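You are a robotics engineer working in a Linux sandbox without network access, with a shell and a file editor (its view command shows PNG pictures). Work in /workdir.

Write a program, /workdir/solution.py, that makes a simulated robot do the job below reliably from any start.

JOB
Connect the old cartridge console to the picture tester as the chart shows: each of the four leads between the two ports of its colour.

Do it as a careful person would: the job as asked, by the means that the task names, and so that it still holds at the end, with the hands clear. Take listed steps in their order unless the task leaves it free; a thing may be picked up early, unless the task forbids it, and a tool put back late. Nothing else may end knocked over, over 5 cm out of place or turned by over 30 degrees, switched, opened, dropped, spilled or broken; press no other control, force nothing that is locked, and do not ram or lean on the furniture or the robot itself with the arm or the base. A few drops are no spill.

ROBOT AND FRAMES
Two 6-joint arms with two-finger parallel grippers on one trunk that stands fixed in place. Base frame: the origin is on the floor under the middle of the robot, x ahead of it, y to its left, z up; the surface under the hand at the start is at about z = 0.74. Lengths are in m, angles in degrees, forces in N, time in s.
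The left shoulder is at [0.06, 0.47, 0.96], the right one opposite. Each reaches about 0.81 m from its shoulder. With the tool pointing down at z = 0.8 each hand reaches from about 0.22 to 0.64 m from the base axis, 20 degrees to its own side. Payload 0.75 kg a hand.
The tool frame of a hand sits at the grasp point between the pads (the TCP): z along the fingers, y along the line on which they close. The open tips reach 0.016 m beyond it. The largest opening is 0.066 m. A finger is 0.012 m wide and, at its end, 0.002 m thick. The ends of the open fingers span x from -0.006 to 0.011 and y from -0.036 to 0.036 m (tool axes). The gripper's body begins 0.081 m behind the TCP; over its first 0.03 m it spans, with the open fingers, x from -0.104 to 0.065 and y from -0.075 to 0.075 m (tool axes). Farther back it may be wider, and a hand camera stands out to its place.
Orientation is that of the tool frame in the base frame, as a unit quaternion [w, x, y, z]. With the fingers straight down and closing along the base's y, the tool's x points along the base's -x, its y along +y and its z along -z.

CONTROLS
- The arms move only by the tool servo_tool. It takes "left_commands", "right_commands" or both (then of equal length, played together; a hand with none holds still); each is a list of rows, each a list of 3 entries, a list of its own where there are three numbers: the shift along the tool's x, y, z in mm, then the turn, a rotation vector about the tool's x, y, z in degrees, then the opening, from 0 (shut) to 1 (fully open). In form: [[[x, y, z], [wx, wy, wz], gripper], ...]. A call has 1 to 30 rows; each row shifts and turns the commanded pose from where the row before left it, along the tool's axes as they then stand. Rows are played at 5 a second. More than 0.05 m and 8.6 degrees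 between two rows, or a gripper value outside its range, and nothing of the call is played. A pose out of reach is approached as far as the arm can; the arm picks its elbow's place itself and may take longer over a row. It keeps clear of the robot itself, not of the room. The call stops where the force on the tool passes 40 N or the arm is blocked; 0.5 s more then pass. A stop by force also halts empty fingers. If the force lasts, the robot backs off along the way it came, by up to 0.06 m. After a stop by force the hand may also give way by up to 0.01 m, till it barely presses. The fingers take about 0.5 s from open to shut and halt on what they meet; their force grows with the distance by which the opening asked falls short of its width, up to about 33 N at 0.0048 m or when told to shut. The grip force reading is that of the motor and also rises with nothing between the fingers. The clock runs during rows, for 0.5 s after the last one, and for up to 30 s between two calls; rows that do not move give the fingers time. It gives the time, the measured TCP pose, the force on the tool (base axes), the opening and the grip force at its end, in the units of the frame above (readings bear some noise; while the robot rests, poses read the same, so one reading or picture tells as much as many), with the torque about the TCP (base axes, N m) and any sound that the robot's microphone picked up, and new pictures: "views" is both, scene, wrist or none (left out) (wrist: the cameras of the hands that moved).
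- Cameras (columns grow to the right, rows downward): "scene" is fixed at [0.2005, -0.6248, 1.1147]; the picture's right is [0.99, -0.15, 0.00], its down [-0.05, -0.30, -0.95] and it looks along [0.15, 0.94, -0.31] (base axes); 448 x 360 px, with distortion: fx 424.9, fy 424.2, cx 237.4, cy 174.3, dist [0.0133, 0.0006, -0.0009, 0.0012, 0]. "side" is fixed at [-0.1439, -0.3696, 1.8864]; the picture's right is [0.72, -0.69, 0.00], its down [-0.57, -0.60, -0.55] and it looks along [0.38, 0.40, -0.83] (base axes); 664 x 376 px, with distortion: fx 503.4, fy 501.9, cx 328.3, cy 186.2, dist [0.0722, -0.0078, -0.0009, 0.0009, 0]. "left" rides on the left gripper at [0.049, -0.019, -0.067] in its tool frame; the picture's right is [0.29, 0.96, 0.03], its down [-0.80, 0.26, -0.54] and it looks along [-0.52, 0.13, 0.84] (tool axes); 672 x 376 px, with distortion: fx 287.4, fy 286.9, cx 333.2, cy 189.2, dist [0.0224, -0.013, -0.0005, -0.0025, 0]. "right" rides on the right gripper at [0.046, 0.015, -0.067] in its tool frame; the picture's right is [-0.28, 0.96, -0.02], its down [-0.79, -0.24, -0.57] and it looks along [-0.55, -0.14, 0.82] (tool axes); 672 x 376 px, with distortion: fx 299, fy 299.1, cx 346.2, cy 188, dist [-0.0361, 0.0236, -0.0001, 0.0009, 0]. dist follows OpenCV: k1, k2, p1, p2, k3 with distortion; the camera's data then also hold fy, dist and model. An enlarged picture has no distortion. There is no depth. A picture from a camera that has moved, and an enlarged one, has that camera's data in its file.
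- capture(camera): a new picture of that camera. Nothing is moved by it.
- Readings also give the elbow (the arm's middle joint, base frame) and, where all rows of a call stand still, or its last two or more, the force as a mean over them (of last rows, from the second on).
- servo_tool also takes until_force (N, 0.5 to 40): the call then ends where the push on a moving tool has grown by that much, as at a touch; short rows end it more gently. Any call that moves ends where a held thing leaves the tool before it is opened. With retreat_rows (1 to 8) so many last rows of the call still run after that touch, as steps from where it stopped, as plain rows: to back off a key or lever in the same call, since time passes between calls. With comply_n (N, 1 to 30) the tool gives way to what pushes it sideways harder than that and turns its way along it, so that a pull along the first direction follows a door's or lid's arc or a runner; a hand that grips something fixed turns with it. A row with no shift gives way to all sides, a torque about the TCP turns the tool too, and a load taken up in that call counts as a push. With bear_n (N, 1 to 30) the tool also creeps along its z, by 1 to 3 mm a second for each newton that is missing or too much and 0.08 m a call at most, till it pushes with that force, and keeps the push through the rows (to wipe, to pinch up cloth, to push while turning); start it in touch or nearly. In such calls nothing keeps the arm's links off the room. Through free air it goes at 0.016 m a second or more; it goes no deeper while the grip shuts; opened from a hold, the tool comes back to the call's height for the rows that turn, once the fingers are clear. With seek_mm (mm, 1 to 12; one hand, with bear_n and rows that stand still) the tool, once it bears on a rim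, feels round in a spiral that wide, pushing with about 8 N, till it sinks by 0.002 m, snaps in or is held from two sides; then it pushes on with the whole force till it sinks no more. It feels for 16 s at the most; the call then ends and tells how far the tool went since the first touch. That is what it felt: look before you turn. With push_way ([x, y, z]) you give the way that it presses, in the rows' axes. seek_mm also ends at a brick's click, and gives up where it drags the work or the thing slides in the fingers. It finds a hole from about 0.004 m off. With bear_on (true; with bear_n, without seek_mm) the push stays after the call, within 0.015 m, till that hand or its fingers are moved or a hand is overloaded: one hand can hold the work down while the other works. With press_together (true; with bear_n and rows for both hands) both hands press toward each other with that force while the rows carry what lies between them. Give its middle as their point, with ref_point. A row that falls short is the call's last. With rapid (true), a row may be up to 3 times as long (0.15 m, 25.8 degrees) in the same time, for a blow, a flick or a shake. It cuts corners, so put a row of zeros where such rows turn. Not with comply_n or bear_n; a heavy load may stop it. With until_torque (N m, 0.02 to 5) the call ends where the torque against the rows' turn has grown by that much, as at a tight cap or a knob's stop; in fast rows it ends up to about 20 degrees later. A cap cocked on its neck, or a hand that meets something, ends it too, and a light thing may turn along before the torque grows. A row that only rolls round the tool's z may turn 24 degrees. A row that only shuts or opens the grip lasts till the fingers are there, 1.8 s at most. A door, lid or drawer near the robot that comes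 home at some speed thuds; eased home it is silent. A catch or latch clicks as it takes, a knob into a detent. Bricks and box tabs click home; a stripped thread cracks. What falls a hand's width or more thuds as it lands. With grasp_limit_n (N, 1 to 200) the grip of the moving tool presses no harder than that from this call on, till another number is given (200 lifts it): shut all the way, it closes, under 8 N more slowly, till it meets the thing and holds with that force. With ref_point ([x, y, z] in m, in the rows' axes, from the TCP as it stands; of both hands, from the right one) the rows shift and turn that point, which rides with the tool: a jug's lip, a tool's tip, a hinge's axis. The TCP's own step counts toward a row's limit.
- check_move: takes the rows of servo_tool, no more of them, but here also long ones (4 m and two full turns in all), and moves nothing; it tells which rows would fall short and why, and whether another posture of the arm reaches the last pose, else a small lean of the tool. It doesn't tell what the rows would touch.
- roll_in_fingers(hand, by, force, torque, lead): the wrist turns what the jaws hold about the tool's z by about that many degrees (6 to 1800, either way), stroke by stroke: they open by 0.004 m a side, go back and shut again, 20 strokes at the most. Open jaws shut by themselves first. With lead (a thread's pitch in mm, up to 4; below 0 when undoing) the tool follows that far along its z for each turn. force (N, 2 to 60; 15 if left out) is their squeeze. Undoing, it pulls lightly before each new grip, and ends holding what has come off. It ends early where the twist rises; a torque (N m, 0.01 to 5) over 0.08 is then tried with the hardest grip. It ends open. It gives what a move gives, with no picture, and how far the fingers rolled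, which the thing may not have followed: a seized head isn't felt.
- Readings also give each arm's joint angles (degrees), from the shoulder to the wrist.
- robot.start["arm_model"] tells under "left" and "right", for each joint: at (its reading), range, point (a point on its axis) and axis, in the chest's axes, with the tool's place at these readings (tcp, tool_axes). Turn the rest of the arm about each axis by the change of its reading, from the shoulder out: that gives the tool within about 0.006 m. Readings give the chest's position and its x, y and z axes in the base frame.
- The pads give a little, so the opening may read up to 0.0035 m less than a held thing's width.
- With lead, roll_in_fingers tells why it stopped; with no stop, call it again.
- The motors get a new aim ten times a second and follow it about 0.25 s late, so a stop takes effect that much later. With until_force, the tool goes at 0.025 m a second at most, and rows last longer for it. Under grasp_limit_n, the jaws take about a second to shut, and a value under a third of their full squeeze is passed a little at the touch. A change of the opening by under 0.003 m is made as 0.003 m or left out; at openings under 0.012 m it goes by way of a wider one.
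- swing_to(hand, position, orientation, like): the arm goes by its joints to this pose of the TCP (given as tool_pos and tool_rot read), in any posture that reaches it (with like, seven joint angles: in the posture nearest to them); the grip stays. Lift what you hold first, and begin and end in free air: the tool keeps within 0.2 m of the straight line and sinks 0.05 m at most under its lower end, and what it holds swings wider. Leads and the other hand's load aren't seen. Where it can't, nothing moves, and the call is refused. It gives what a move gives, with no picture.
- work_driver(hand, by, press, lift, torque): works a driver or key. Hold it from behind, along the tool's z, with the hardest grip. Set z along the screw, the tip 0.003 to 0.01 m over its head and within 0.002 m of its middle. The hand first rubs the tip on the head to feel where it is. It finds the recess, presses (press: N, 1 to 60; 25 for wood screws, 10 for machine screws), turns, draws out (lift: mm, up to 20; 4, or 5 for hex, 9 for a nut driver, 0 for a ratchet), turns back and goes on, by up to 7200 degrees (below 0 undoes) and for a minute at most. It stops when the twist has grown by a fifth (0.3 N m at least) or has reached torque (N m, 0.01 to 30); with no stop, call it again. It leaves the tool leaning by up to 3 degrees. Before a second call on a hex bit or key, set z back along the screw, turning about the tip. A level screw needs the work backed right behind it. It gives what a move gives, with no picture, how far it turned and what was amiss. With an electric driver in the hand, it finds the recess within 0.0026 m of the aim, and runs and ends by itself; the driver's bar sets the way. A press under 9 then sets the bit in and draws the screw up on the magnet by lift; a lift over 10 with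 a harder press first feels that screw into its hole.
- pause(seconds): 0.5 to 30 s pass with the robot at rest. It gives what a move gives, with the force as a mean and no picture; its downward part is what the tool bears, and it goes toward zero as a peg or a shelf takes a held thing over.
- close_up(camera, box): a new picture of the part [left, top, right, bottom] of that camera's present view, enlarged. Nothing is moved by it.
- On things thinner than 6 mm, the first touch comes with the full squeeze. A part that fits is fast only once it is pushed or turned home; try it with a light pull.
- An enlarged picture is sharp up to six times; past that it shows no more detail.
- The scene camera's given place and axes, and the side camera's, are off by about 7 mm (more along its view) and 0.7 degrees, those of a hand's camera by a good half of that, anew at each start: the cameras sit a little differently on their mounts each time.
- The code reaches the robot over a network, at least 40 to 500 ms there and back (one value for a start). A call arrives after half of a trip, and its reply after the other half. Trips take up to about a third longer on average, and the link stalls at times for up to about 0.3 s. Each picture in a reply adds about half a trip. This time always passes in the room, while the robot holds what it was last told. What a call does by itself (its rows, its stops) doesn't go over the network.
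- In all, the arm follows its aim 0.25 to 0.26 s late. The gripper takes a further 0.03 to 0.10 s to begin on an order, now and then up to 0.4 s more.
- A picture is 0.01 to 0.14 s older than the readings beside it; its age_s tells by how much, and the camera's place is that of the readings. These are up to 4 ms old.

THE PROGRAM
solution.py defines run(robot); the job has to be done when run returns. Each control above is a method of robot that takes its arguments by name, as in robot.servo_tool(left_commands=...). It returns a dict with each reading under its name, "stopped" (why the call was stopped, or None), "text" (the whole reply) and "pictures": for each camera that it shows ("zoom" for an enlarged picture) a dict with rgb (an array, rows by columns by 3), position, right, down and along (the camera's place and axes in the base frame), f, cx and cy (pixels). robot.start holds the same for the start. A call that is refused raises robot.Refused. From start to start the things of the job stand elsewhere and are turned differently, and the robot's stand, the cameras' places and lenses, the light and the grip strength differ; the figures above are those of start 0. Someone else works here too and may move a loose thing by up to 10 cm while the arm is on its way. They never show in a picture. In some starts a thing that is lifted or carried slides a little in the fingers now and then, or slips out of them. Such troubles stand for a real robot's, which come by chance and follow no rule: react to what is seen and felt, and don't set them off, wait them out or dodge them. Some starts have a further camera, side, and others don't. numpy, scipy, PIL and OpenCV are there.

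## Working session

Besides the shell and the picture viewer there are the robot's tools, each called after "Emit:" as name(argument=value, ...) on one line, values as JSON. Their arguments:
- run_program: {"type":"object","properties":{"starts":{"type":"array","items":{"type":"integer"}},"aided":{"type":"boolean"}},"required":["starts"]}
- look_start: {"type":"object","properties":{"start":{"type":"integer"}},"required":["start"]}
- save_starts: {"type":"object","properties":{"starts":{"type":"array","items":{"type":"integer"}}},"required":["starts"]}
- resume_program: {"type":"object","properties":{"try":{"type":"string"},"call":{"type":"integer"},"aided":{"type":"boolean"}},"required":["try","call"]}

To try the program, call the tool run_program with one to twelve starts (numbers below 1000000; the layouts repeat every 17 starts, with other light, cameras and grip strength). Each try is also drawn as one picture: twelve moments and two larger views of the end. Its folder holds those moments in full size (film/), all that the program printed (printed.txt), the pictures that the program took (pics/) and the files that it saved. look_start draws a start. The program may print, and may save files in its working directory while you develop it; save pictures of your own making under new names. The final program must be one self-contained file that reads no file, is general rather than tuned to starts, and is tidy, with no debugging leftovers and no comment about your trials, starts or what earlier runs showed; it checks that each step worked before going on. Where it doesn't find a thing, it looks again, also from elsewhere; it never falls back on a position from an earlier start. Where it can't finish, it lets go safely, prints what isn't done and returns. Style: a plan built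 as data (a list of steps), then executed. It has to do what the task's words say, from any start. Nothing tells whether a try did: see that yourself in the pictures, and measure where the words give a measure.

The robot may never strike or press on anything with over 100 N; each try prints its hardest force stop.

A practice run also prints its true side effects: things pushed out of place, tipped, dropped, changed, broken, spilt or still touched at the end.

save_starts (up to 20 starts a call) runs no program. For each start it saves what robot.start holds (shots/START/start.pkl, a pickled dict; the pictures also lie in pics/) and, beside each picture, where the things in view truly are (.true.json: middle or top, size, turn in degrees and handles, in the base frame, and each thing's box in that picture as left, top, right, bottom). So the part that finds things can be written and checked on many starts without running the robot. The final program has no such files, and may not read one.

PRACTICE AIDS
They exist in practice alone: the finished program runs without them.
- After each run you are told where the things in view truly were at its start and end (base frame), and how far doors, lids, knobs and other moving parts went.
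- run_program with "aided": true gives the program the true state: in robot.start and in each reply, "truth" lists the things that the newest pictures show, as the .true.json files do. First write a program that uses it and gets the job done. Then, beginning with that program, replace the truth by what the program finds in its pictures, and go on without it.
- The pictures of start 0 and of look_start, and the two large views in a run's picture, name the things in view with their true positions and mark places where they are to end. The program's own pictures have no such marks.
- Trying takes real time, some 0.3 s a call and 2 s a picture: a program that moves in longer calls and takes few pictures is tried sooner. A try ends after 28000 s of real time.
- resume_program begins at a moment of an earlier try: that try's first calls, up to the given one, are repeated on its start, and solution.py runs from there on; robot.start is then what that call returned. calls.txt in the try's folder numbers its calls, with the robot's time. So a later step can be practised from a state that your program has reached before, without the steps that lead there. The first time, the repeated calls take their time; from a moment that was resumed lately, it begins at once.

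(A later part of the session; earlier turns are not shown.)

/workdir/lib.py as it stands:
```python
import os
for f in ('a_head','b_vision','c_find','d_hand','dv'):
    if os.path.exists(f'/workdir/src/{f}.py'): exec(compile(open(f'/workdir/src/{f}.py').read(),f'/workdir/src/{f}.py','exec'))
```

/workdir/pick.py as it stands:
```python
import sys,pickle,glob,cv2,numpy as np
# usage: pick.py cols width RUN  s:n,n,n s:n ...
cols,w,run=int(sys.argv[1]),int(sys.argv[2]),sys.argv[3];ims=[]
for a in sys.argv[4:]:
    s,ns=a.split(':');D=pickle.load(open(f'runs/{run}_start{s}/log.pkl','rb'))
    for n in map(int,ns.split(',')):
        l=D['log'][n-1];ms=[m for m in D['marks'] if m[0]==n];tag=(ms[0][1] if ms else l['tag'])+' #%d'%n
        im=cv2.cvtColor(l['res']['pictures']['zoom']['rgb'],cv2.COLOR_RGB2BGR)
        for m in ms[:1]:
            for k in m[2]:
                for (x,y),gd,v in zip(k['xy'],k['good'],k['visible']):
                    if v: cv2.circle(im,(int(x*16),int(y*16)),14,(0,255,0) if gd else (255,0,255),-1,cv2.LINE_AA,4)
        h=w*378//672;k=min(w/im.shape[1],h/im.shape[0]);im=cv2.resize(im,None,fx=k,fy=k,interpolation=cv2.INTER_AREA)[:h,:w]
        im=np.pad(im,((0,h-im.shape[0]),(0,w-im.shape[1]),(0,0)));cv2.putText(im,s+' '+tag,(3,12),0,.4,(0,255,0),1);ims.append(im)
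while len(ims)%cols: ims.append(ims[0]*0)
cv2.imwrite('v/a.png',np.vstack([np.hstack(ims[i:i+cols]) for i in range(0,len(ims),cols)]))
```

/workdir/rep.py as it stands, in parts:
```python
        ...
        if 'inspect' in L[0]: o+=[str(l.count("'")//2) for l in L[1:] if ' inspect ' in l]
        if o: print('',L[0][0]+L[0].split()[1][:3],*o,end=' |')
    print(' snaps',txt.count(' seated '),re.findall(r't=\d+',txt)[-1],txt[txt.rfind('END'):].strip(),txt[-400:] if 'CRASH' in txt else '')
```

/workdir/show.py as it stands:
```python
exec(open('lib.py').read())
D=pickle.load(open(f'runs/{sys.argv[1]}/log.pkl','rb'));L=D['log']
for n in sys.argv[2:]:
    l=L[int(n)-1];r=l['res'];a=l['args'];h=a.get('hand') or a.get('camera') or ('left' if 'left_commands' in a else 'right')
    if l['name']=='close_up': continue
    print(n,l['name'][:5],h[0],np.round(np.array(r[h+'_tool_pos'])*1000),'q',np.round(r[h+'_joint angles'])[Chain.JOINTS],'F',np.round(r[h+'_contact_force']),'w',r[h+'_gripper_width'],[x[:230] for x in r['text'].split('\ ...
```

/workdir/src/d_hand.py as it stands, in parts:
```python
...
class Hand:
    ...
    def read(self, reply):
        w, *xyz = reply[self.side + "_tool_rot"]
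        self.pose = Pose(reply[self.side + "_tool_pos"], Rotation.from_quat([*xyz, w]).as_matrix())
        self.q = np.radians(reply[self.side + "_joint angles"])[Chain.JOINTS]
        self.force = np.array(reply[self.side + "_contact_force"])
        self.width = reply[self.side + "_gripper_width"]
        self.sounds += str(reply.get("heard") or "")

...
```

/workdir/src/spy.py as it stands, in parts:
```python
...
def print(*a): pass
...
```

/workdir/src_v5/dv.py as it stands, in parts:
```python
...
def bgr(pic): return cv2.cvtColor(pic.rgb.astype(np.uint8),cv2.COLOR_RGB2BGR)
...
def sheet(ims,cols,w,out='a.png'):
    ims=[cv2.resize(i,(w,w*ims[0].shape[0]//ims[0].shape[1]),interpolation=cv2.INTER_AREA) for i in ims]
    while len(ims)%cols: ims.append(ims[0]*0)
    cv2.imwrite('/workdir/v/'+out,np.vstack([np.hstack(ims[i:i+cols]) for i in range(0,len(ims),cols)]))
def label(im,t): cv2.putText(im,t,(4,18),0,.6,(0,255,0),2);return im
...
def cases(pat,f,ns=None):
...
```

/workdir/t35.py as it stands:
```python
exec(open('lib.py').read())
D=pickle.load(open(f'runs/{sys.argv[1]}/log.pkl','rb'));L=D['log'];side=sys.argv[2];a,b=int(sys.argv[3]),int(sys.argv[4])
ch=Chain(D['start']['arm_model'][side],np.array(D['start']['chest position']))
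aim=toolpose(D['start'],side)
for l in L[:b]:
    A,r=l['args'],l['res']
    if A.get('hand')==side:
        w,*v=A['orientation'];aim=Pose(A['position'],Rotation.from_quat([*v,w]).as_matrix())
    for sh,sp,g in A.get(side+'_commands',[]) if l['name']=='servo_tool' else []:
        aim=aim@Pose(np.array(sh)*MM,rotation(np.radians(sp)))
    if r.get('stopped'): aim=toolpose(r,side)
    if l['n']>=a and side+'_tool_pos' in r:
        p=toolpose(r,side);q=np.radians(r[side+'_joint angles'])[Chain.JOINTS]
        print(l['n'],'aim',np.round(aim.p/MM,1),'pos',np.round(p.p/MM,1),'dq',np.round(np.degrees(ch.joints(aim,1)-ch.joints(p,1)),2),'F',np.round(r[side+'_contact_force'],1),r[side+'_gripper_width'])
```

```bash
cd /workdir; cp -r src src_v6; python3 rep.py 057; python3 t32.py 057 | tail -1
```

```text
##### 057_start36
 cyel p5 | cbla p5 | cwhi aside T43 p3 | cred p3 | tred p2 | twhi p3 | tbla aside p2 | tyel p2 | tins nopanel nopanel nopanel nopanel nopanel #664 !! the tester is not to be seen nopanel nopanel nopanel nopanel nopanel | tins nopanel nopanel nopanel nopanel nopanel #693 !! the tester is not to be seen nopanel nopanel nopanel nopanel nopanel | tins nopanel nopanel nopanel nopanel nopanel #722 !! the tester is not to be seen nopanel nopanel nopanel nopanel nopanel | cins nopanel nopanel nopanel nopanel nopanel #755 !! the console is not to be seen nopanel nopanel nopanel nopanel nopanel | cins nopanel nopanel nopanel nopanel nopanel #782 !! the console is not to be seen nopanel nopanel nopanel nopanel nopanel | cins nopanel nopanel nopanel nopanel nopanel #809 !! the console is not to be seen nopanel nopanel nopanel nopanel nopanel | snaps 8 t=1337 END cpu 532 
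##### 057_start40
 cbla p3 | cwhi aside T42 p3 | cyel aside st15 p8 | cred #352 None stopped in row 1 (left hand): the force on the tool passed its  p3 | twhi aside #659 !! the plug does not snap in st103 p1 | twhi st16 p1 | tyel p3 | tred st16 p3 | tbla p4 | tins 4 | cins 4 | snaps 8 t=1055 END cpu 236 
##### 057_start42
 cwhi p5 | cred st16 p10x2 | cyel p3 | cbla st16 p3x2 | tyel aside aside p4 | tbla p7 | twhi aside st14 p5 | tred T31 st16 p2 | tins 4 | cins 4 | snaps 8 t=1062 END cpu 192 
##### 057_start45
 cyel p2 | cred T31 p2 | cbla p6 | cwhi aside p4 | twhi aside p3 | tyel aside p6 | tred p3 | tbla p7 | tins 4 | cins 4 | snaps 8 t=990 END cpu 183 
##### 057_start46
 cyel p2 | cwhi #102 !! the plug is not where it was #103 ('joint 6 at i', 'short by 0.011') | cwhi #121 !! the plug is not where it was | cwhi #141 !! the plug is not where it was | cbla st15 p4x2 | cred aside p3 | twhi aside st31 p4 | tbla p2 | tred p2 | tyel aside st11 p2 | tins 4 | cins 3 | cwhi aside p2 | tins 4 | cins 4 | snaps 8 t=1014 END cpu 245 
##### 057_start48
 cwhi aside p3 | cyel p2 | cred p2 | cbla p10 | twhi aside T44 st15 p5 | tyel aside T47 p2 | tbla p2 | tred p2 | tins 4 | cins 4 | snaps 8 t=854 END cpu 173 
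##### 057_start49
 cwhi aside st11 p6 | cyel p2 | cbla p6 | cred p4 | twhi #348 !! there is no room to grip the plug | twhi #360 !! there is no room to grip the plug | twhi #372 !! there is no room to grip the plug | tyel aside p2 | tbla p3 | tred p2 | tins 3 | cins 4 | twhi #649 !! no white plug is to be seen | twhi #661 !! there is no room to grip the plug | twhi #684 !! no white plug is to be seen | tins 3 | cins 4 | snaps 7 t=1020 END cpu 309 
##### 057_start50
 cexp nopanel nopanel | cbla p2 | cwhi aside T42 st14 p4 | cyel p3 | cred aside p4 | twhi aside st26 p2 | tyel p2 | tred p2 | tbla p3 | tins 4 | cins 4 | snaps 8 t=829 END cpu 188 
##### 057_start64
 cyel p2 | cred p3 | cwhi aside p3 | cbla p3 | tbla T31 p3 | twhi aside T31 st16 p2 | tyel T32 p3 | tred aside T40 p3 | tins 4 | cins nopanel nopanel nopanel nopanel nopanel #720 !! the console is not to be seen nopanel 4 | cins nopanel 4 | snaps 8 t=1016 END cpu 239 
##### 057_start77
 cwhi aside T42 st14 p2 | cyel p2 | cbla p3 | cred aside nopanel nopanel T42 p4 | tyel p2 | tbla p3 | twhi aside p2 | tred #642 ('the arm woul', 'short by 0.003') #643 ('the arm woul', 'short by 0.004') #645 ('the arm woul', 'short by 0.003') #646 ('the arm woul', 'short by 0.003') #647 ('the arm woul', 'short by 0.004') #648 ('the arm woul', 'short by 0.003') #649 ('the arm woul', 'short by 0.004') #650 ('the arm woul', 'short by 0.003') #651 ('the arm woul', 'short by 0.003') #652 ('the arm woul', 'short by 0.004') #653 ('the arm woul', 'short by 0.003') #654 ('the arm woul', 'short by 0.004') #655 ('the arm woul', 'short by 0.003') #657 ('the arm woul', 'short by 0.003') #658 ('the arm woul', 'short by 0.004') #659 ('the arm woul', 'short by 0.003') #660 ('the arm woul', 'short by 0.004') #661 ('the arm woul', 'short by 0.003') #662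 ('the arm woul', 'short by 0.004') #663 ('the arm woul', 'short by 0.003') #664 ('the arm woul', 'short by 0.003') #664 !! the fingers do not meet anything | tred #695 ('the arm woul', 'short by 0.004') #696 ('the arm woul', 'short by 0.004') #697 ('the arm woul', 'short by 0.004') #698 ('the arm woul', 'short by 0.004') #699 ('the arm woul', 'short by 0.003') #700 ('the arm woul', 'short by 0.004') #701 ('the arm woul', 'short by 0.004') #702 ('the arm woul', 'short by 0.004') #703 ('the arm woul', 'short by 0.004') #704 ('the arm woul', 'short by 0.003') #705 ('the arm woul', 'short by 0.004') #706 ('the arm woul', 'short by 0.004') #707 ('the arm woul', 'short by 0.004') #708 ('the arm woul', 'short by 0.004') #709 ('the arm woul', 'short by 0.004') #710 ('the arm woul', 'short by 0.004') #711 ('the arm woul', 'short by 0.003') #712 ('the arm woul', 'short by 0.004') #713 ('the arm woul', 'short by 0.004') #714 ('the arm woul', 'short by 0.004') #715 ('the arm woul', 'short by 0.003') #716 ('the arm woul', 'short by 0.005') #717 ('the arm woul', 'short by 0.003') #717 !! the fingers do not meet anything | tred #748 ('the arm woul', 'short by 0.004') #750 ('the arm woul', 'short by 0.003') #751 ('the arm woul', 'short by 0.003') #752 ('the arm woul', 'short by 0.003') #753 ('the arm woul', 'short by 0.003') #755 ('the arm woul', 'short by 0.003') #756 ('the arm woul', 'short by 0.004') #757 ('the arm woul', 'short by 0.004') #758 ('the arm woul', 'short by 0.004') #759 ('the arm woul', 'short by 0.005') #760 ('the arm woul', 'short by 0.004') #761 ('the arm woul', 'short by 0.004') #762 ('the arm woul', 'short by 0.004') #763 ('the arm woul', 'short by 0.004') #764 ('the arm woul', 'short by 0.004') #765 ('the arm woul', 'short by 0.003') #766 ('the arm woul', 'short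 by 0.004') #767 ('the arm woul', 'short by 0.004') #768 ('the arm woul', 'short by 0.004') #769 ('the arm woul', 'short by 0.004') #769 !! the fingers do not meet anything | tins 3 | cins 4 | tred #819 ('the arm woul', 'short by 0.004') #820 ('the arm woul', 'short by 0.004') #821 ('the arm woul', 'short by 0.004') #822 ('the arm woul', 'short by 0.004') #823 ('the arm woul', 'short by 0.005') #824 ('the arm woul', 'short by 0.004') #825 ('the arm woul', 'short by 0.005') #826 ('the arm woul', 'short by 0.004') #827 ('the arm woul', 'short by 0.004') #828 ('the arm woul', 'short by 0.004') #829 ('the arm woul', 'short by 0.004') #830 ('the arm woul', 'short by 0.004') #831 ('the arm woul', 'short by 0.005') #832 ('the arm woul', 'short by 0.005') #833 ('the arm woul', 'short by 0.004') #834 ('the arm woul', 'short by 0.004') #835 ('the arm woul', 'short by 0.004') #836 ('the arm woul', 'short by 0.004') #837 ('the arm woul', 'short by 0.004') #838 ('the arm woul', 'short by 0.004') #839 ('the arm woul', 'short by 0.004') #840 ('the arm woul', 'short by 0.004') #840 !! the fingers do not meet anything | tred #879 ('the arm woul', 'short by 0.004') #880 ('the arm woul', 'short by 0.005') #881 ('the arm woul', 'short by 0.004') #882 ('the arm woul', 'short by 0.005') #883 ('the arm woul', 'short by 0.004') #884 ('the arm woul', 'short by 0.004') #885 ('the arm woul', 'short by 0.005') #886 ('the arm woul', 'short by 0.005') #887 ('the arm woul', 'short by 0.005') #888 ('the arm woul', 'short by 0.004') #889 ('the arm woul', 'short by 0.004') #890 ('the arm woul', 'short by 0.004') #891 ('the arm woul', 'short by 0.004') #892 ('the arm woul', 'short by 0.004') #893 ('the arm woul', 'short by 0.004') #894 ('the arm woul', 'short by 0.004') #895 ('the arm woul', 'short by 0.004')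 #896 ('the arm woul', 'short by 0.004') #897 ('the arm woul', 'short by 0.004') #898 ('the arm woul', 'short by 0.004') #899 ('the arm woul', 'short by 0.004') #899 !! the fingers do not meet anything | tred #931 ('the arm woul', 'short by 0.004') #932 ('the arm woul', 'short by 0.004') #933 ('the arm woul', 'short by 0.004') #934 ('the arm woul', 'short by 0.004') #935 ('the arm woul', 'short by 0.004') #936 ('the arm woul', 'short by 0.004') #937 ('the arm woul', 'short by 0.004') #938 ('the arm woul', 'short by 0.005') #939 ('the arm woul', 'short by 0.004') #940 ('the arm woul', 'short by 0.004') #941 ('the arm woul', 'short by 0.004') #942 ('the arm woul', 'short by 0.004') #943 ('the arm woul', 'short by 0.004') #944 ('the arm woul', 'short by 0.004') #945 ('the arm woul', 'short by 0.004') #946 ('the arm woul', 'short by 0.004') #947 ('the arm woul', 'short by 0.004') #948 ('the arm woul', 'short by 0.004') #949 ('the arm woul', 'short by 0.004') #950 ('the arm woul', 'short by 0.004') #951 ('the arm woul', 'short by 0.004') #952 ('the arm woul', 'short by 0.004') #952 !! the fingers do not meet anything | tins 3 | cins 4 | snaps 7 t=1286 END cpu 301 
057 82 ok 78 strokes 3.217948717948718
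```

```bash
cd /workdir && python3 - <<'E'
s=open('rep.py').read()
s=s.replace("        if o: print(","        o=[x for i,x in enumerate(o) if i==0 or re.sub(r'[\\d]','',x)!=re.sub(r'[\\d]','',o[i-1]) or x=='aside']\n        if o: print(")
open('rep.py','w').write(s)
E
grep -A8 "== tester inspect" runs/057_start36/out.txt | head -8 | cut -c1-130; grep -A6 "== console inspect" runs/057_start36/out.txt | head -7| cut -c1-130;  grep -A12 "== console inspect" runs/057_start64/out.txt | head -18| cut -c1-130; grep -A6 "== console explore" runs/057_start50/out.txt | cut -c1-130; grep -h -B3 "  inspect" runs/057_start4*/out.txt | grep panel | cut -c1-130 | sed 's/.*\] \[(/(/' | head -30
```

```text
== tester inspect t=804
  #654 panel None [(85, 0.29), (37, 0.13), (30, 0.1), (53, 0.18), (63, 0.22)]
  #656 panel None [(89, 0.3), (64, 0.22), (93, 0.32), (65, 0.4), (40, 0.14)]
  #659 panel None [(121, 0.41), (81, 0.28), (61, 0.21), (74, 0.25), (36, 0.12)]
  #661 panel None [(60, 0.27), (25, 0.11), (23, 0.11), (49, 0.22), (30, 0.1)]
  #664 panel None [(80, 0.27), (63, 0.22), (88, 0.3), (51, 0.17), (92, 0.32)]
  #664 SETBACK the tester is not to be seen
  #671 panel None [(66, 0.24), (62, 0.24), (74, 0.25), (64, 0.22), (33, 0.11)]
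== console inspect t=1076
  #746 panel None [(33, 0.11), (43, 0.36), (33, 0.11), (58, 0.2), (143, 0.49)]
  #748 panel None [(62, 0.21), (16, 0.08), (55, 0.19), (46, 0.16), (26, 0.09)]
  #751 panel None [(59, 0.25), (41, 0.19), (48, 0.21), (59, 0.2), (72, 0.25)]
  #753 panel None [(71, 0.28), (49, 0.34), (124, 0.42), (90, 0.31), (60, 0.21)]
  #755 panel None [(82, 0.32), (97, 0.33), (56, 0.19), (84, 0.29), (156, 0.53)]
  #755 SETBACK the console is not to be seen
== console inspect t=910
  #711 panel None [(41, 0.14), (52, 0.18), (37, 0.13), (23, 0.19), (126, 0.43)]
  #713 panel None [(50, 0.17), (32, 0.11), (48, 0.16), (61, 0.21), (21, 0.07)]
  #716 panel None [(55, 0.19), (57, 0.2), (59, 0.2), (60, 0.22), (68, 0.23)]
  #718 panel None [(85, 0.33), (83, 0.32), (60, 0.23), (61, 0.24), (62, 0.21)]
  #720 panel None [(187, 0.67), (80, 0.27), (49, 0.17), (66, 0.23), (126, 0.43)]
  #720 SETBACK the console is not to be seen
  #727 panel None [(43, 0.15), (62, 0.21), (40, 0.14), (28, 0.1), (130, 0.45)]
  #729 panel [421 126 781][-1.3 0.0 -24.2] [(173, 0.77), (57, 0.2), (33, 0.11), (77, 0.26), (34, 0.12)]
  #731 panel [419 131 778][-1.0 0.5 -24.1] [(262, 0.9), (262, 0.9), (262, 0.9), (163, 0.56), (260, 0.89)]
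  inspect {'white', 'red', 'yellow', 'black'}
== console inspect t=993
  #735 panel None [(50, 0.17), (43, 0.15), (44, 0.2), (66, 0.23), (129, 0.44)]
  #737 panel [420 127 781][-1.0 -0.0 -23.9] [(203, 0.73), (78, 0.28), (100, 0.34), (13, 0.08), (24, 0.08)]
  #739 panel [419 131 778][-1.1 0.5 -24.1] [(261, 0.89), (263, 0.9), (234, 0.8), (159, 0.54), (259, 0.89)]
  inspect {'white', 'red', 'yellow', 'black'}
== tester withdraw t=1016
== console withdraw t=1016
== console explore t=14
  #19 panel None [(64, 0.24), (81, 0.31), (48, 0.18), (51, 0.19), (18, 0.09)]
  #22 panel None [(131, 0.52), (43, 0.17), (56, 0.47), (68, 0.57), (14, 0.05)]
  #24 panel [424 175 762][-0.5 0.1 9.1] [(239, 0.91), (240, 0.91), (240, 0.91), (71, 0.27), (62, 0.23)]
  #26 panel [423 178 762][0.3 0.1 9.0] [(264, 1.0), (264, 1.0), (264, 1.0), (264, 1.0), (264, 1.0)]
== tester make_room t=49
  short -0.03464542673277074
(264, 1.0), (264, 1.0), (264, 1.0), (264, 1.0), (264, 1.0)]
(264, 1.0), (264, 1.0), (264, 1.0), (264, 1.0), (264, 1.0)]
(237, 0.81), (236, 0.81), (180, 0.62), (199, 0.68), (236, 0.81)]
(253, 0.87), (253, 0.87), (253, 0.87), (253, 0.87), (253, 0.87)]
(246, 0.84), (246, 0.84), (246, 0.84), (177, 0.61), (201, 0.69)]
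(260, 0.89), (260, 0.89), (261, 0.89), (262, 0.9), (261, 0.89)]
(255, 0.87), (255, 0.87), (257, 0.88), (186, 0.64), (173, 0.59)]
(271, 0.93), (271, 0.93), (273, 0.93), (271, 0.93), (272, 0.93)]
(222, 0.76), (244, 0.84), (17, 0.06), (17, 0.06), (213, 0.73)]
(245, 0.84), (245, 0.84), (244, 0.84), (215, 0.74), (244, 0.84)]
(254, 0.87), (30, 0.12), (51, 0.19), (67, 0.23), (107, 0.37)]
(253, 0.87), (253, 0.87), (253, 0.87), (252, 0.86), (252, 0.86)]
(241, 0.83), (242, 0.83), (195, 0.67), (148, 0.51), (212, 0.73)]
(256, 0.88), (256, 0.88), (257, 0.88), (256, 0.88), (257, 0.88)]
(255, 0.96), (256, 0.97), (255, 0.96), (255, 0.96), (95, 0.36)]
(263, 0.99), (263, 0.99), (263, 0.99), (263, 0.99), (263, 0.99)]
(256, 0.97), (256, 0.97), (256, 0.97), (255, 0.96), (96, 0.36)]
(259, 0.98), (259, 0.98), (259, 0.98), (259, 0.98), (259, 0.98)]
(259, 0.98), (259, 0.98), (259, 0.98), (259, 0.98), (95, 0.36)]
(261, 0.98), (261, 0.98), (261, 0.98), (261, 0.98), (261, 0.98)]
(244, 0.84), (244, 0.84), (244, 0.84), (217, 0.74), (244, 0.84)]
(263, 0.9), (263, 0.9), (263, 0.9), (264, 0.9), (262, 0.9)]
(256, 0.88), (256, 0.88), (256, 0.88), (134, 0.46), (147, 0.51)]
(271, 0.93), (271, 0.93), (271, 0.93), (271, 0.93), (271, 0.93)]
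(248, 0.85), (248, 0.85), (249, 0.85), (194, 0.66), (250, 0.86)]
(264, 0.9), (264, 0.9), (264, 0.9), (264, 0.9), (264, 0.9)]
(244, 0.84), (244, 0.84), (245, 0.84), (121, 0.41), (168, 0.58)]
(266, 0.91), (266, 0.91), (266, 0.91), (266, 0.91), (266, 0.91)]
(240, 0.82), (241, 0.83), (240, 0.82), (240, 0.82), (241, 0.83)]
(253, 0.87), (253, 0.87), (253, 0.87), (253, 0.87), (253, 0.87)]
```

```bash
cd /workdir && grep -A6 "== console white" runs/057_start46/out.txt | grep -v sink | cut -c1-130 | head -16; grep -A6 "== tester white" runs/057_start49/out.txt | grep "survey" | cut -c1-130;  python3 pick.py 3 560 057 36:654,746 64:711 50:19 46:102 49:348
```

```text
== console white t=126
  #92 survey white [400 367 743] 93 [(58, 0.96), (31, 0.82)]
  #96 lying white [427 334 755] -86 [(47, 0.9), (55, 0.79)]
  #102 lying white None []
  #102 SETBACK the plug is not where it was
   #103 EVENT ('joint 6 at i', 'short by 0.011')
  #109 panel [445 230 764][-0.1 -0.5 13.8] [(255, 0.96), (256, 0.97), (255, 0.96), (255, 0.96), (95, 0.36)]
--
== console white t=155
  #115 survey white [398 366 740] 93 [(59, 0.97), (31, 0.79)]
  #119 lying white [425 364 755] 94 [(41, 0.65), (26, 0.54)]
  #121 lying white None [(32, 0.53), (21, 0.55)]
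  #121 SETBACK the plug is not where it was
  #128 panel [446 230 765][-0.2 -0.5 13.8] [(256, 0.97), (256, 0.97), (256, 0.97), (255, 0.96), (96, 0.36)]
  #130 panel [437 223 765][-0.3 0.7 13.4] [(259, 0.98), (259, 0.98), (259, 0.98), (259, 0.98), (259, 0.98)]
--
  #348 survey white [450 -166 733] -78 [(58, 0.76), (33, 0.67)]
  #360 survey white [449 -167 734] -78 [(52, 0.9), (28, 0.71)]
  #372 survey white [448 -167 734] -79 [(56, 0.89), (29, 0.67)]
  #638 survey white None [(36, 0.72), (21, 0.6)]
  #640 survey white None [(29, 0.51), (19, 0.55)]
  #642 survey white None [(26, 0.5)]
  #645 survey white None [(29, 0.63), (28, 0.59)]
  #647 survey white None [(19, 0.68), (16, 0.71)]
  #649 survey white None [(25, 0.77), (26, 0.64)]
  #661 survey white [448 -167 734] -78 [(46, 0.74), (46, 0.73)]
  #673 survey white None [(39, 0.71), (38, 0.71)]
  #675 survey white None [(21, 0.57), (19, 0.54)]
  #677 survey white None [(28, 0.52)]
  #680 survey white None [(32, 0.61), (28, 0.61)]
  #682 survey white None [(35, 0.6), (19, 0.65)]
  #684 survey white None [(24, 0.77), (30, 0.63)]
```

View /workdir/v/a.png

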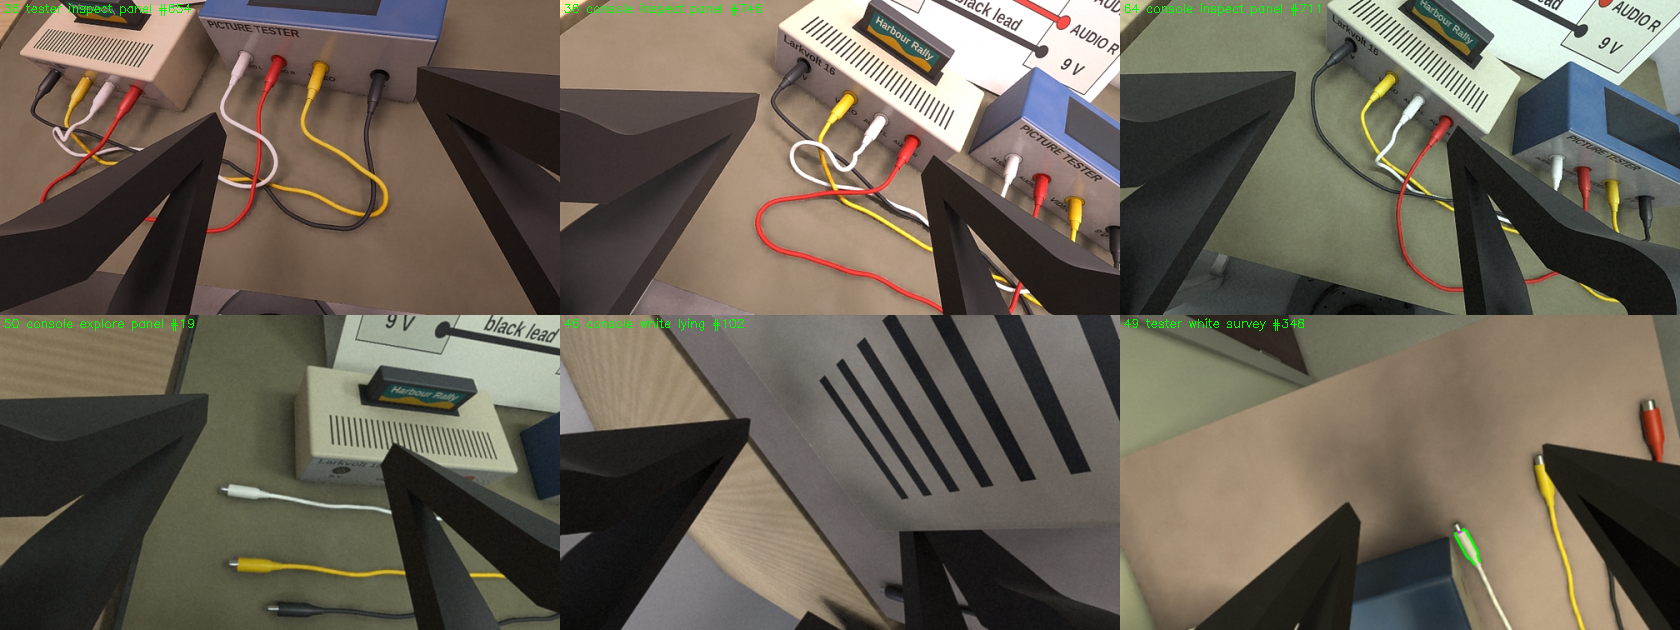

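```bash
cd /workdir && grep -A32 "== tester red" runs/057_start77/out.txt | grep -v EVENT | head -20 | cut -c1-130; python3 show.py 057_start77 642 650 | cut -c1-420; python3 t35.py 057_start77 right 636 642 | cut -c1-150; grep " lay " runs/057_start49/out.txt; python3 pick.py 3 560 057 46:92,96,119,121,141 77:637
```

```text
== tester red t=804
  #622 survey red None []
  #624 survey red None []
  #626 survey red None []
  #629 survey red None []
  #631 survey red [186 -320 745] -104 [(58, 0.81), (36, 0.61)]
  #635 lying red [182 -320 739] -103 [(65, 0.65), (5, 0.5)]
  #638 lying red [182 -319 738] -103 [(62, 0.72), (39, 0.56)]
     sink [5.9 -0.7 9.5] [1 0 2]
     sink [4.9 -0.7 9.2] [0 -0 1]
     sink [4.9 -0.8 9.2] [1 -0 1]
     sink [4.9 -0.8 9.2] [0 0 2]
     sink [4.9 -0.8 9.2] [1 1 1]
     sink [4.9 -0.8 9.2] [0 0 1]
     sink [4.9 -0.8 9.2] [0 -1 1]
     sink [4.9 -0.8 9.2] [2 -0 2]
     sink [4.9 -0.8 9.2] [1 1 1]
     sink [4.9 -0.8 9.2] [0 -0 1]
     sink [4.9 -0.8 9.2] [1 1 2]
     sink [4.9 -0.8 9.2] [-0 1 1]
642 servo r [ 197. -299.  756.] q [ 39.  28. 128.  16.  56. -54.] F [ 0. -0.  1.] w 0.0232 ["right hand out of reach, approached as far as the arm can: row 1 (row 1: the arm would meet the robot's body; short by 0.003 m and 0.0 degrees)", "right joints allow a turn about the tool's z of: [0.0, -120.0]"]
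650 servo r [ 197. -299.  756.] q [ 39.  28. 128.  16.  56. -54.] F [ 0. -0.  1.] w 0.0232 ["right hand out of reach, approached as far as the arm can: row 1 (row 1: the arm would meet the robot's body; short by 0.003 m and 0.0 degrees)", "right joints allow a turn about the tool's z of: [0.0, -20.0]"]
636 aim [ 199.5 -298.6  775.8] pos [ 201.2 -299.9  775.4] dq [ 0.35  0.01 -0.02  0.23  0.19  0.15] F [ 1.2 -0.5  1.1] 0.0232
637 aim [ 204.2 -293.6  779.6] pos [ 202.3 -297.4  774.1] dq [ 0.24 -1.45  0.13  0.28 -0.05 -0.17] F [ 1.4  1.8 -3. ] 0.0232
639 aim [ 204.2 -293.6  779.6] pos [ 202.3 -297.4  774.2] dq [ 0.24 -1.43  0.13  0.28 -0.07 -0.18] F [ 2.3  2.3 -2.7] 0.0232
640 aim [ 197.8 -299.1  760.8] pos [ 199.6 -300.3  759.5] dq [ 0.33 -0.48  0.39  0.32 -0.23  0.19] F [-0.8 -0.2  0.8] 0.0232
641 aim [ 195.6 -298.7  757.8] pos [ 198.1 -299.3  756.7] dq [ 0.5  -0.37  0.35  0.06 -0.08  0.15] F [0.9 0.1 2. ] 0.0232
642 aim [ 193.4 -298.9  754.8] pos [ 197.1 -299.3  756.4] dq [ 0.65  0.12  0.44  0.19 -0.56 -0.12] F [ 0.3 -0.3  1.4] 0.0232
  #49 lay [339 372 741] 100 0.001
  #411 lay [336 -251 739] -100 0.001Traceback (most recent call last):
  File "/workdir/pick.py", line 8, in <module>
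    im=cv2.cvtColor(l['res']['pictures']['zoom']['rgb'],cv2.COLOR_RGB2BGR)
                    ~~~~~~~~~~~~~~~~~~~~^^^^^^^^
KeyError: 'zoom'
```

```bash
cd /workdir && python3 pick.py 3 560 057 46:92,96,119,121 77:622,638; grep "survey red" runs/057_start77/out.txt | head -3; ls an*.py dev; grep -l "meet the robot" runs/*/out.txt | head -3
```

```text
  #51 survey red [193 -348 743] -97 [(65, 0.59)]
  #57 survey red [253 247 734] 80 [(65, 1.0), (33, 0.74)]
  #285 survey red [255 246 731] 80 [(65, 1.0), (29, 0.74)]
an1.py
an10.py
an11.py
an12.py
an13.py
an14.py
an15.py
an2.py
an3.py
an4.py
an5.py
an6.py
an7.py
an8.py
an8b.py
an9.py

dev:
base.py
cont.py
e1.py
e10.py
e11.py
e12.py
e13.py
e14.py
e2.py
e3.py
e4.py
e5.py
e6.py
e7.py
e8.py
e9.py
f1.py
f10.py
f2.py
f3.py
f4.py
f5.py
f6.py
f7.py
f8.py
f9.py
g1.py
g2.py
h1.py
h2.py
h3.py
h4.py
vis.py
wrap.py
runs/052_start23/out.txt
runs/053_start26/out.txt
runs/054_start26/out.txt
```

View /workdir/v/a.png

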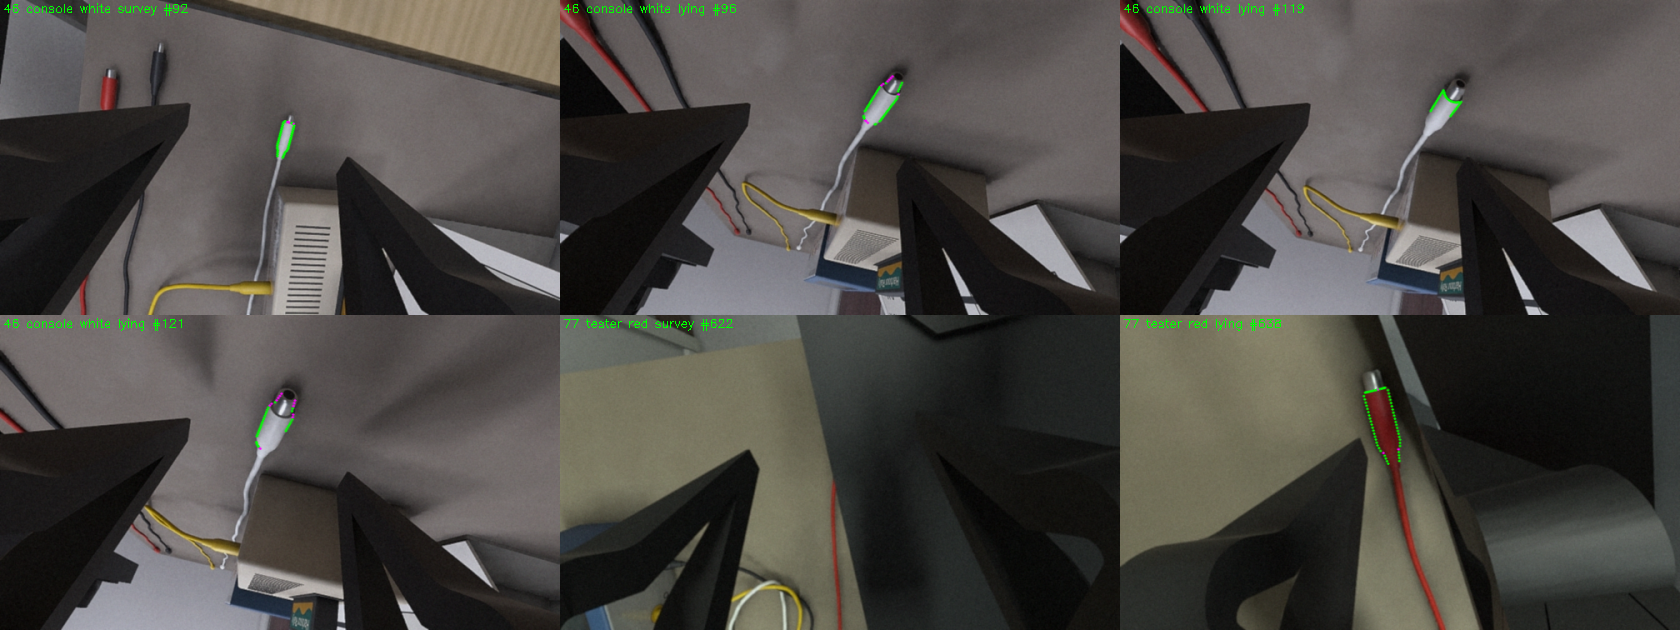

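```bash
cd /workdir && cat > t37.py <<'E'
exec(open('lib.py').read())
ims=[]
for pat,ns in (('057_start46',[96,119,121]),('057_start49',[638,661,673])):
  for s,n,pic,a,res in cases(pat,'find_plug',ns):
    im=bgr(pic);im[pic.clear==0,2]=160;ims.append(label(im,f'{s} {n}'))
sheet(ims,3,500)
E
python3 t37.py; grep " panel \[" runs/057_start46/out.txt | head -8 | cut -c1-60
```

```text
  #7 panel [451 -27 760][0.9 0.8 5.2] [(262, 0.99), (262, 0.
  #10 panel [450 -33 768][0.4 0.2 4.8] [(264, 1.0), (264, 1.
  #18 panel [441 230 763][-0.2 0.4 14.4] [(264, 1.0), (264, 
  #20 panel [438 221 765][-0.4 1.1 14.2] [(263, 1.0), (263, 
  #59 panel [436 216 768][-0.3 1.3 14.1] [(258, 0.98), (258,
  #109 panel [445 230 764][-0.1 -0.5 13.8] [(255, 0.96), (25
  #111 panel [437 223 765][-0.3 0.5 13.4] [(263, 0.99), (263
  #128 panel [446 230 765][-0.2 -0.5 13.8] [(256, 0.97), (25
```

View /workdir/v/a.png

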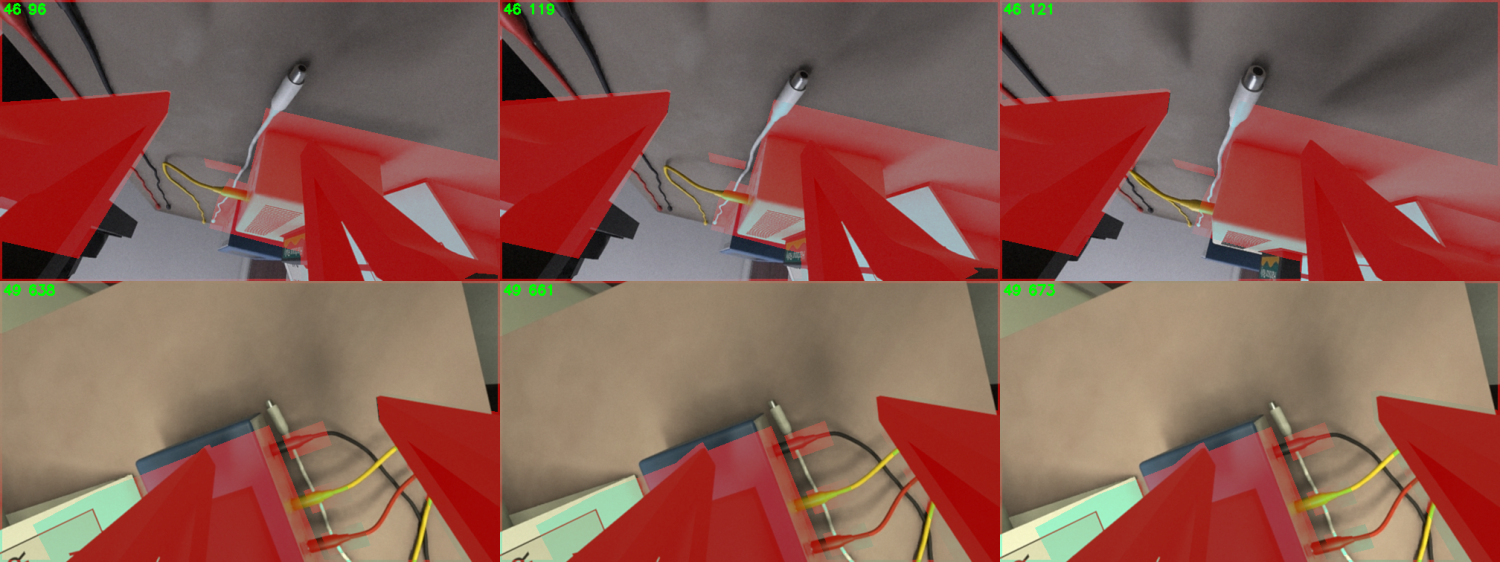

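```bash
cd /workdir && awk '/== tester white/{c++} c==1' runs/057_start40/out.txt | grep -A44 " roll " | cut -c1-125; grep -B7 -A4 "#352 EVENT" runs/057_start40/out.txt | cut -c1-130
```

```text
  #470 roll 15
  #473 port d[-0.5 0.3 2.6] 116 0.81 tip[-18.7 -8.3 31.3] ang[0.7 -0.9] F[-0 -1 -2]
  #475 port d[0.6 -1.0 0.9] 116 0.81 tip[-13.0 -5.4 13.6] ang[0.6 -0.5] F[-2 -4 1]
  #476 held [14.8 0.7 24.5] tilt 36.0 yaw 0.9 53 0.83 tip[-13.3 -5.7 14.7] ang[-0.1 1.1] F[-2 -4 1] f1032
  #478 port d[-0.2 0.7 0.7] 109 0.81 tip[-2.7 -1.7 -1.6] ang[-0.0 0.5] F[-3 -4 1]
  #479 steer tip[-1.8 0.4 -1.4] ang[0.1 0.6] F[-3 -5 1]
  #480 steer tip[-1.1 0.6 -1.1] ang[-0.2 0.5] F[-5 -6 1]
  #481 steer tip[-1.2 0.7 -0.8] ang[-0.2 0.3] F[-2 -1 -0]
  #482 steer tip[-1.4 1.5 -0.4] ang[-0.1 0.4] F[-4 -5 1]
  #483 steer tip[-1.3 1.0 -0.9] ang[0.1 0.3] F[2 3 -0]
  #484 steer tip[-1.4 0.7 -1.3] ang[0.2 0.2] F[-4 -3 2]
  #485 steer tip[-1.3 0.3 -1.4] ang[0.1 -0.0] F[-0 1 0]
  #486 steer tip[-1.4 0.2 -1.0] ang[-0.6 -0.0] F[-4 -3 0]
  #487 held [14.9 0.3 24.8] tilt 33.5 yaw 1.2 64 1.0 tip[-1.2 0.4 -0.8] ang[-1.5 2.3] F[-4 -3 0] f1024
  #488 port d[-0.3 0.4 0.2] 104 0.8 tip[-0.7 -0.0 -0.9] ang[-1.6 2.4] F[-4 -3 0]
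  #489 steer tip[-0.7 0.7 -1.0] ang[-0.4 2.3] F[-5 -5 3]
  #490 steer tip[-0.7 1.0 -1.4] ang[-0.5 1.5] F[-6 -4 4]
  #491 steer tip[-0.9 0.4 -1.5] ang[-0.1 1.1] F[2 5 -1]
  #492 steer tip[-0.9 0.4 -1.4] ang[-0.0 1.0] F[-4 -2 2]
  #493 steer tip[-1.0 -0.4 -1.5] ang[-0.1 0.5] F[-1 2 -0]
  #494 steer tip[-1.2 -0.6 -1.2] ang[-0.3 0.2] F[-3 -2 1]
  #495 steer tip[-1.1 -0.3 -1.2] ang[-0.4 0.0] F[-8 -6 -1]
  #496 held [15.4 0.6 24.1] tilt 31.5 yaw 0.7 61 0.94 tip[-1.1 -0.8 -0.2] ang[-0.5 2.1] F[-8 -6 -1] f1016
  #497 port d[-0.4 0.1 0.2] 102 0.8 tip[-0.5 -1.0 -0.3] ang[-0.7 2.3] F[-8 -6 -1]
  #498 steer tip[-0.6 -0.4 -0.7] ang[-0.3 1.7] F[-6 -5 2]
  #499 steer tip[-0.7 0.5 -0.1] ang[-0.6 1.1] F[-9 -7 1]
  #500 steer tip[-0.9 1.1 0.5] ang[-0.5 0.9] F[-7 -6 -1]
  #501 steer tip[-0.9 1.1 0.3] ang[0.3 0.8] F[-0 4 -0]
  #502 steer tip[-0.9 1.1 0.2] ang[0.0 0.6] F[-6 -6 1]
  #503 steer tip[-0.8 0.6 -0.1] ang[0.0 0.6] F[-0 5 3]
  #504 steer tip[-1.0 0.7 -0.1] ang[-0.1 -0.1] F[-10 -7 4]
  #505 steer tip[-0.9 0.5 -0.0] ang[0.2 0.1] F[-3 -1 0]
  #506 held [14.9 0.5 24.1] tilt 34.0 yaw 0.5 64 1.0 tip[-1.4 0.8 -0.5] ang[1.0 -2.3] F[-3 -1 0] f998
  #507 port d[-0.6 0.4 0.2] 103 0.79 tip[-0.5 0.3 -0.7] ang[0.9 -2.3] F[-3 -1 0]
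  #508 steer tip[-0.4 0.4 -1.1] ang[0.2 -1.7] F[-9 -5 6]
  #509 held [15.2 0.6 24.1] tilt 32.7 yaw 0.8 63 0.98 tip[-0.1 0.2 -0.9] ang[-0.4 -0.6] F[-9 -5 6] f1007
  #510 port d[0.3 -0.2 -0.2] 104 0.79 tip[-0.5 0.4 -0.8] ang[-0.4 -0.5] F[-9 -5 6]
  #513 port d[-0.4 -1.1 -1.1] 113 0.78 tip[-10.0 -3.2 13.2] ang[0.0 -0.2] F[3 4 -2]
  #514 held [14.8 1.4 23.4] tilt 33.1 yaw 0.4 64 1.0 tip[-10.8 -4.0 13.4] ang[0.6 -0.5] F[3 4 -2] f999
  #517 port d[0.2 1.4 1.0] 100 0.76 tip[-4.3 -2.2 -1.3] ang[-0.1 -0.4] F[-3 -5 1]
  #518 steer tip[-1.0 0.3 -0.6] ang[-0.2 0.1] F[-6 -7 3]
  #519 held [15.3 0.4 23.7] tilt 32.4 yaw 0.3 64 1.0 tip[-0.5 1.2 -0.2] ang[-0.3 0.8] F[-6 -7 3] f999
  #520 port d[0.2 -0.7 0.1] 106 0.82 tip[-0.5 1.9 -0.3] ang[-0.4 1.1] F[-6 -7 3]
  #521 steer tip[-0.7 1.4 -0.6] ang[0.3 1.0] F[2 3 2]
  #522 steer tip[-0.8 1.3 -0.7] ang[-0.2 0.3] F[-2 -4 0]
     sink [-0.7 0.7 10.8] [0 0 2]
     sink [0.0 0.2 7.9] [0 -0 1]
     sink [0.6 -0.9 4.7] [-1 1 1]
     sink [1.0 -1.3 2.7] [1 -0 2]
     sink [1.3 -1.2 2.3] [-2 -4 17]
  fingers 0 0
  #351 down err[-1.5 -0.8 2.4] F[-0 -3 13] toolz[35 -0]  room24
   #352 EVENT servo_tool None stopped in row 1 (left hand): the force on the tool passed its limit at 40 N (the readings are from 
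  #353 shut 0.0096
  #359 panel [441 300 776][-2.3 -0.8 6.6] [(170, 0.91), (120, 0.48), (77, 0.31), (36, 0.16), (183, 0.92)]
  #360 held [14.0 0.7 26.4] tilt 33.8 yaw 0.1 64 1.0 tip[-22.7 -6.3 68.9] ang[0.2 0.3] F[-0 -0 1] f980
  #360 roll 0
```

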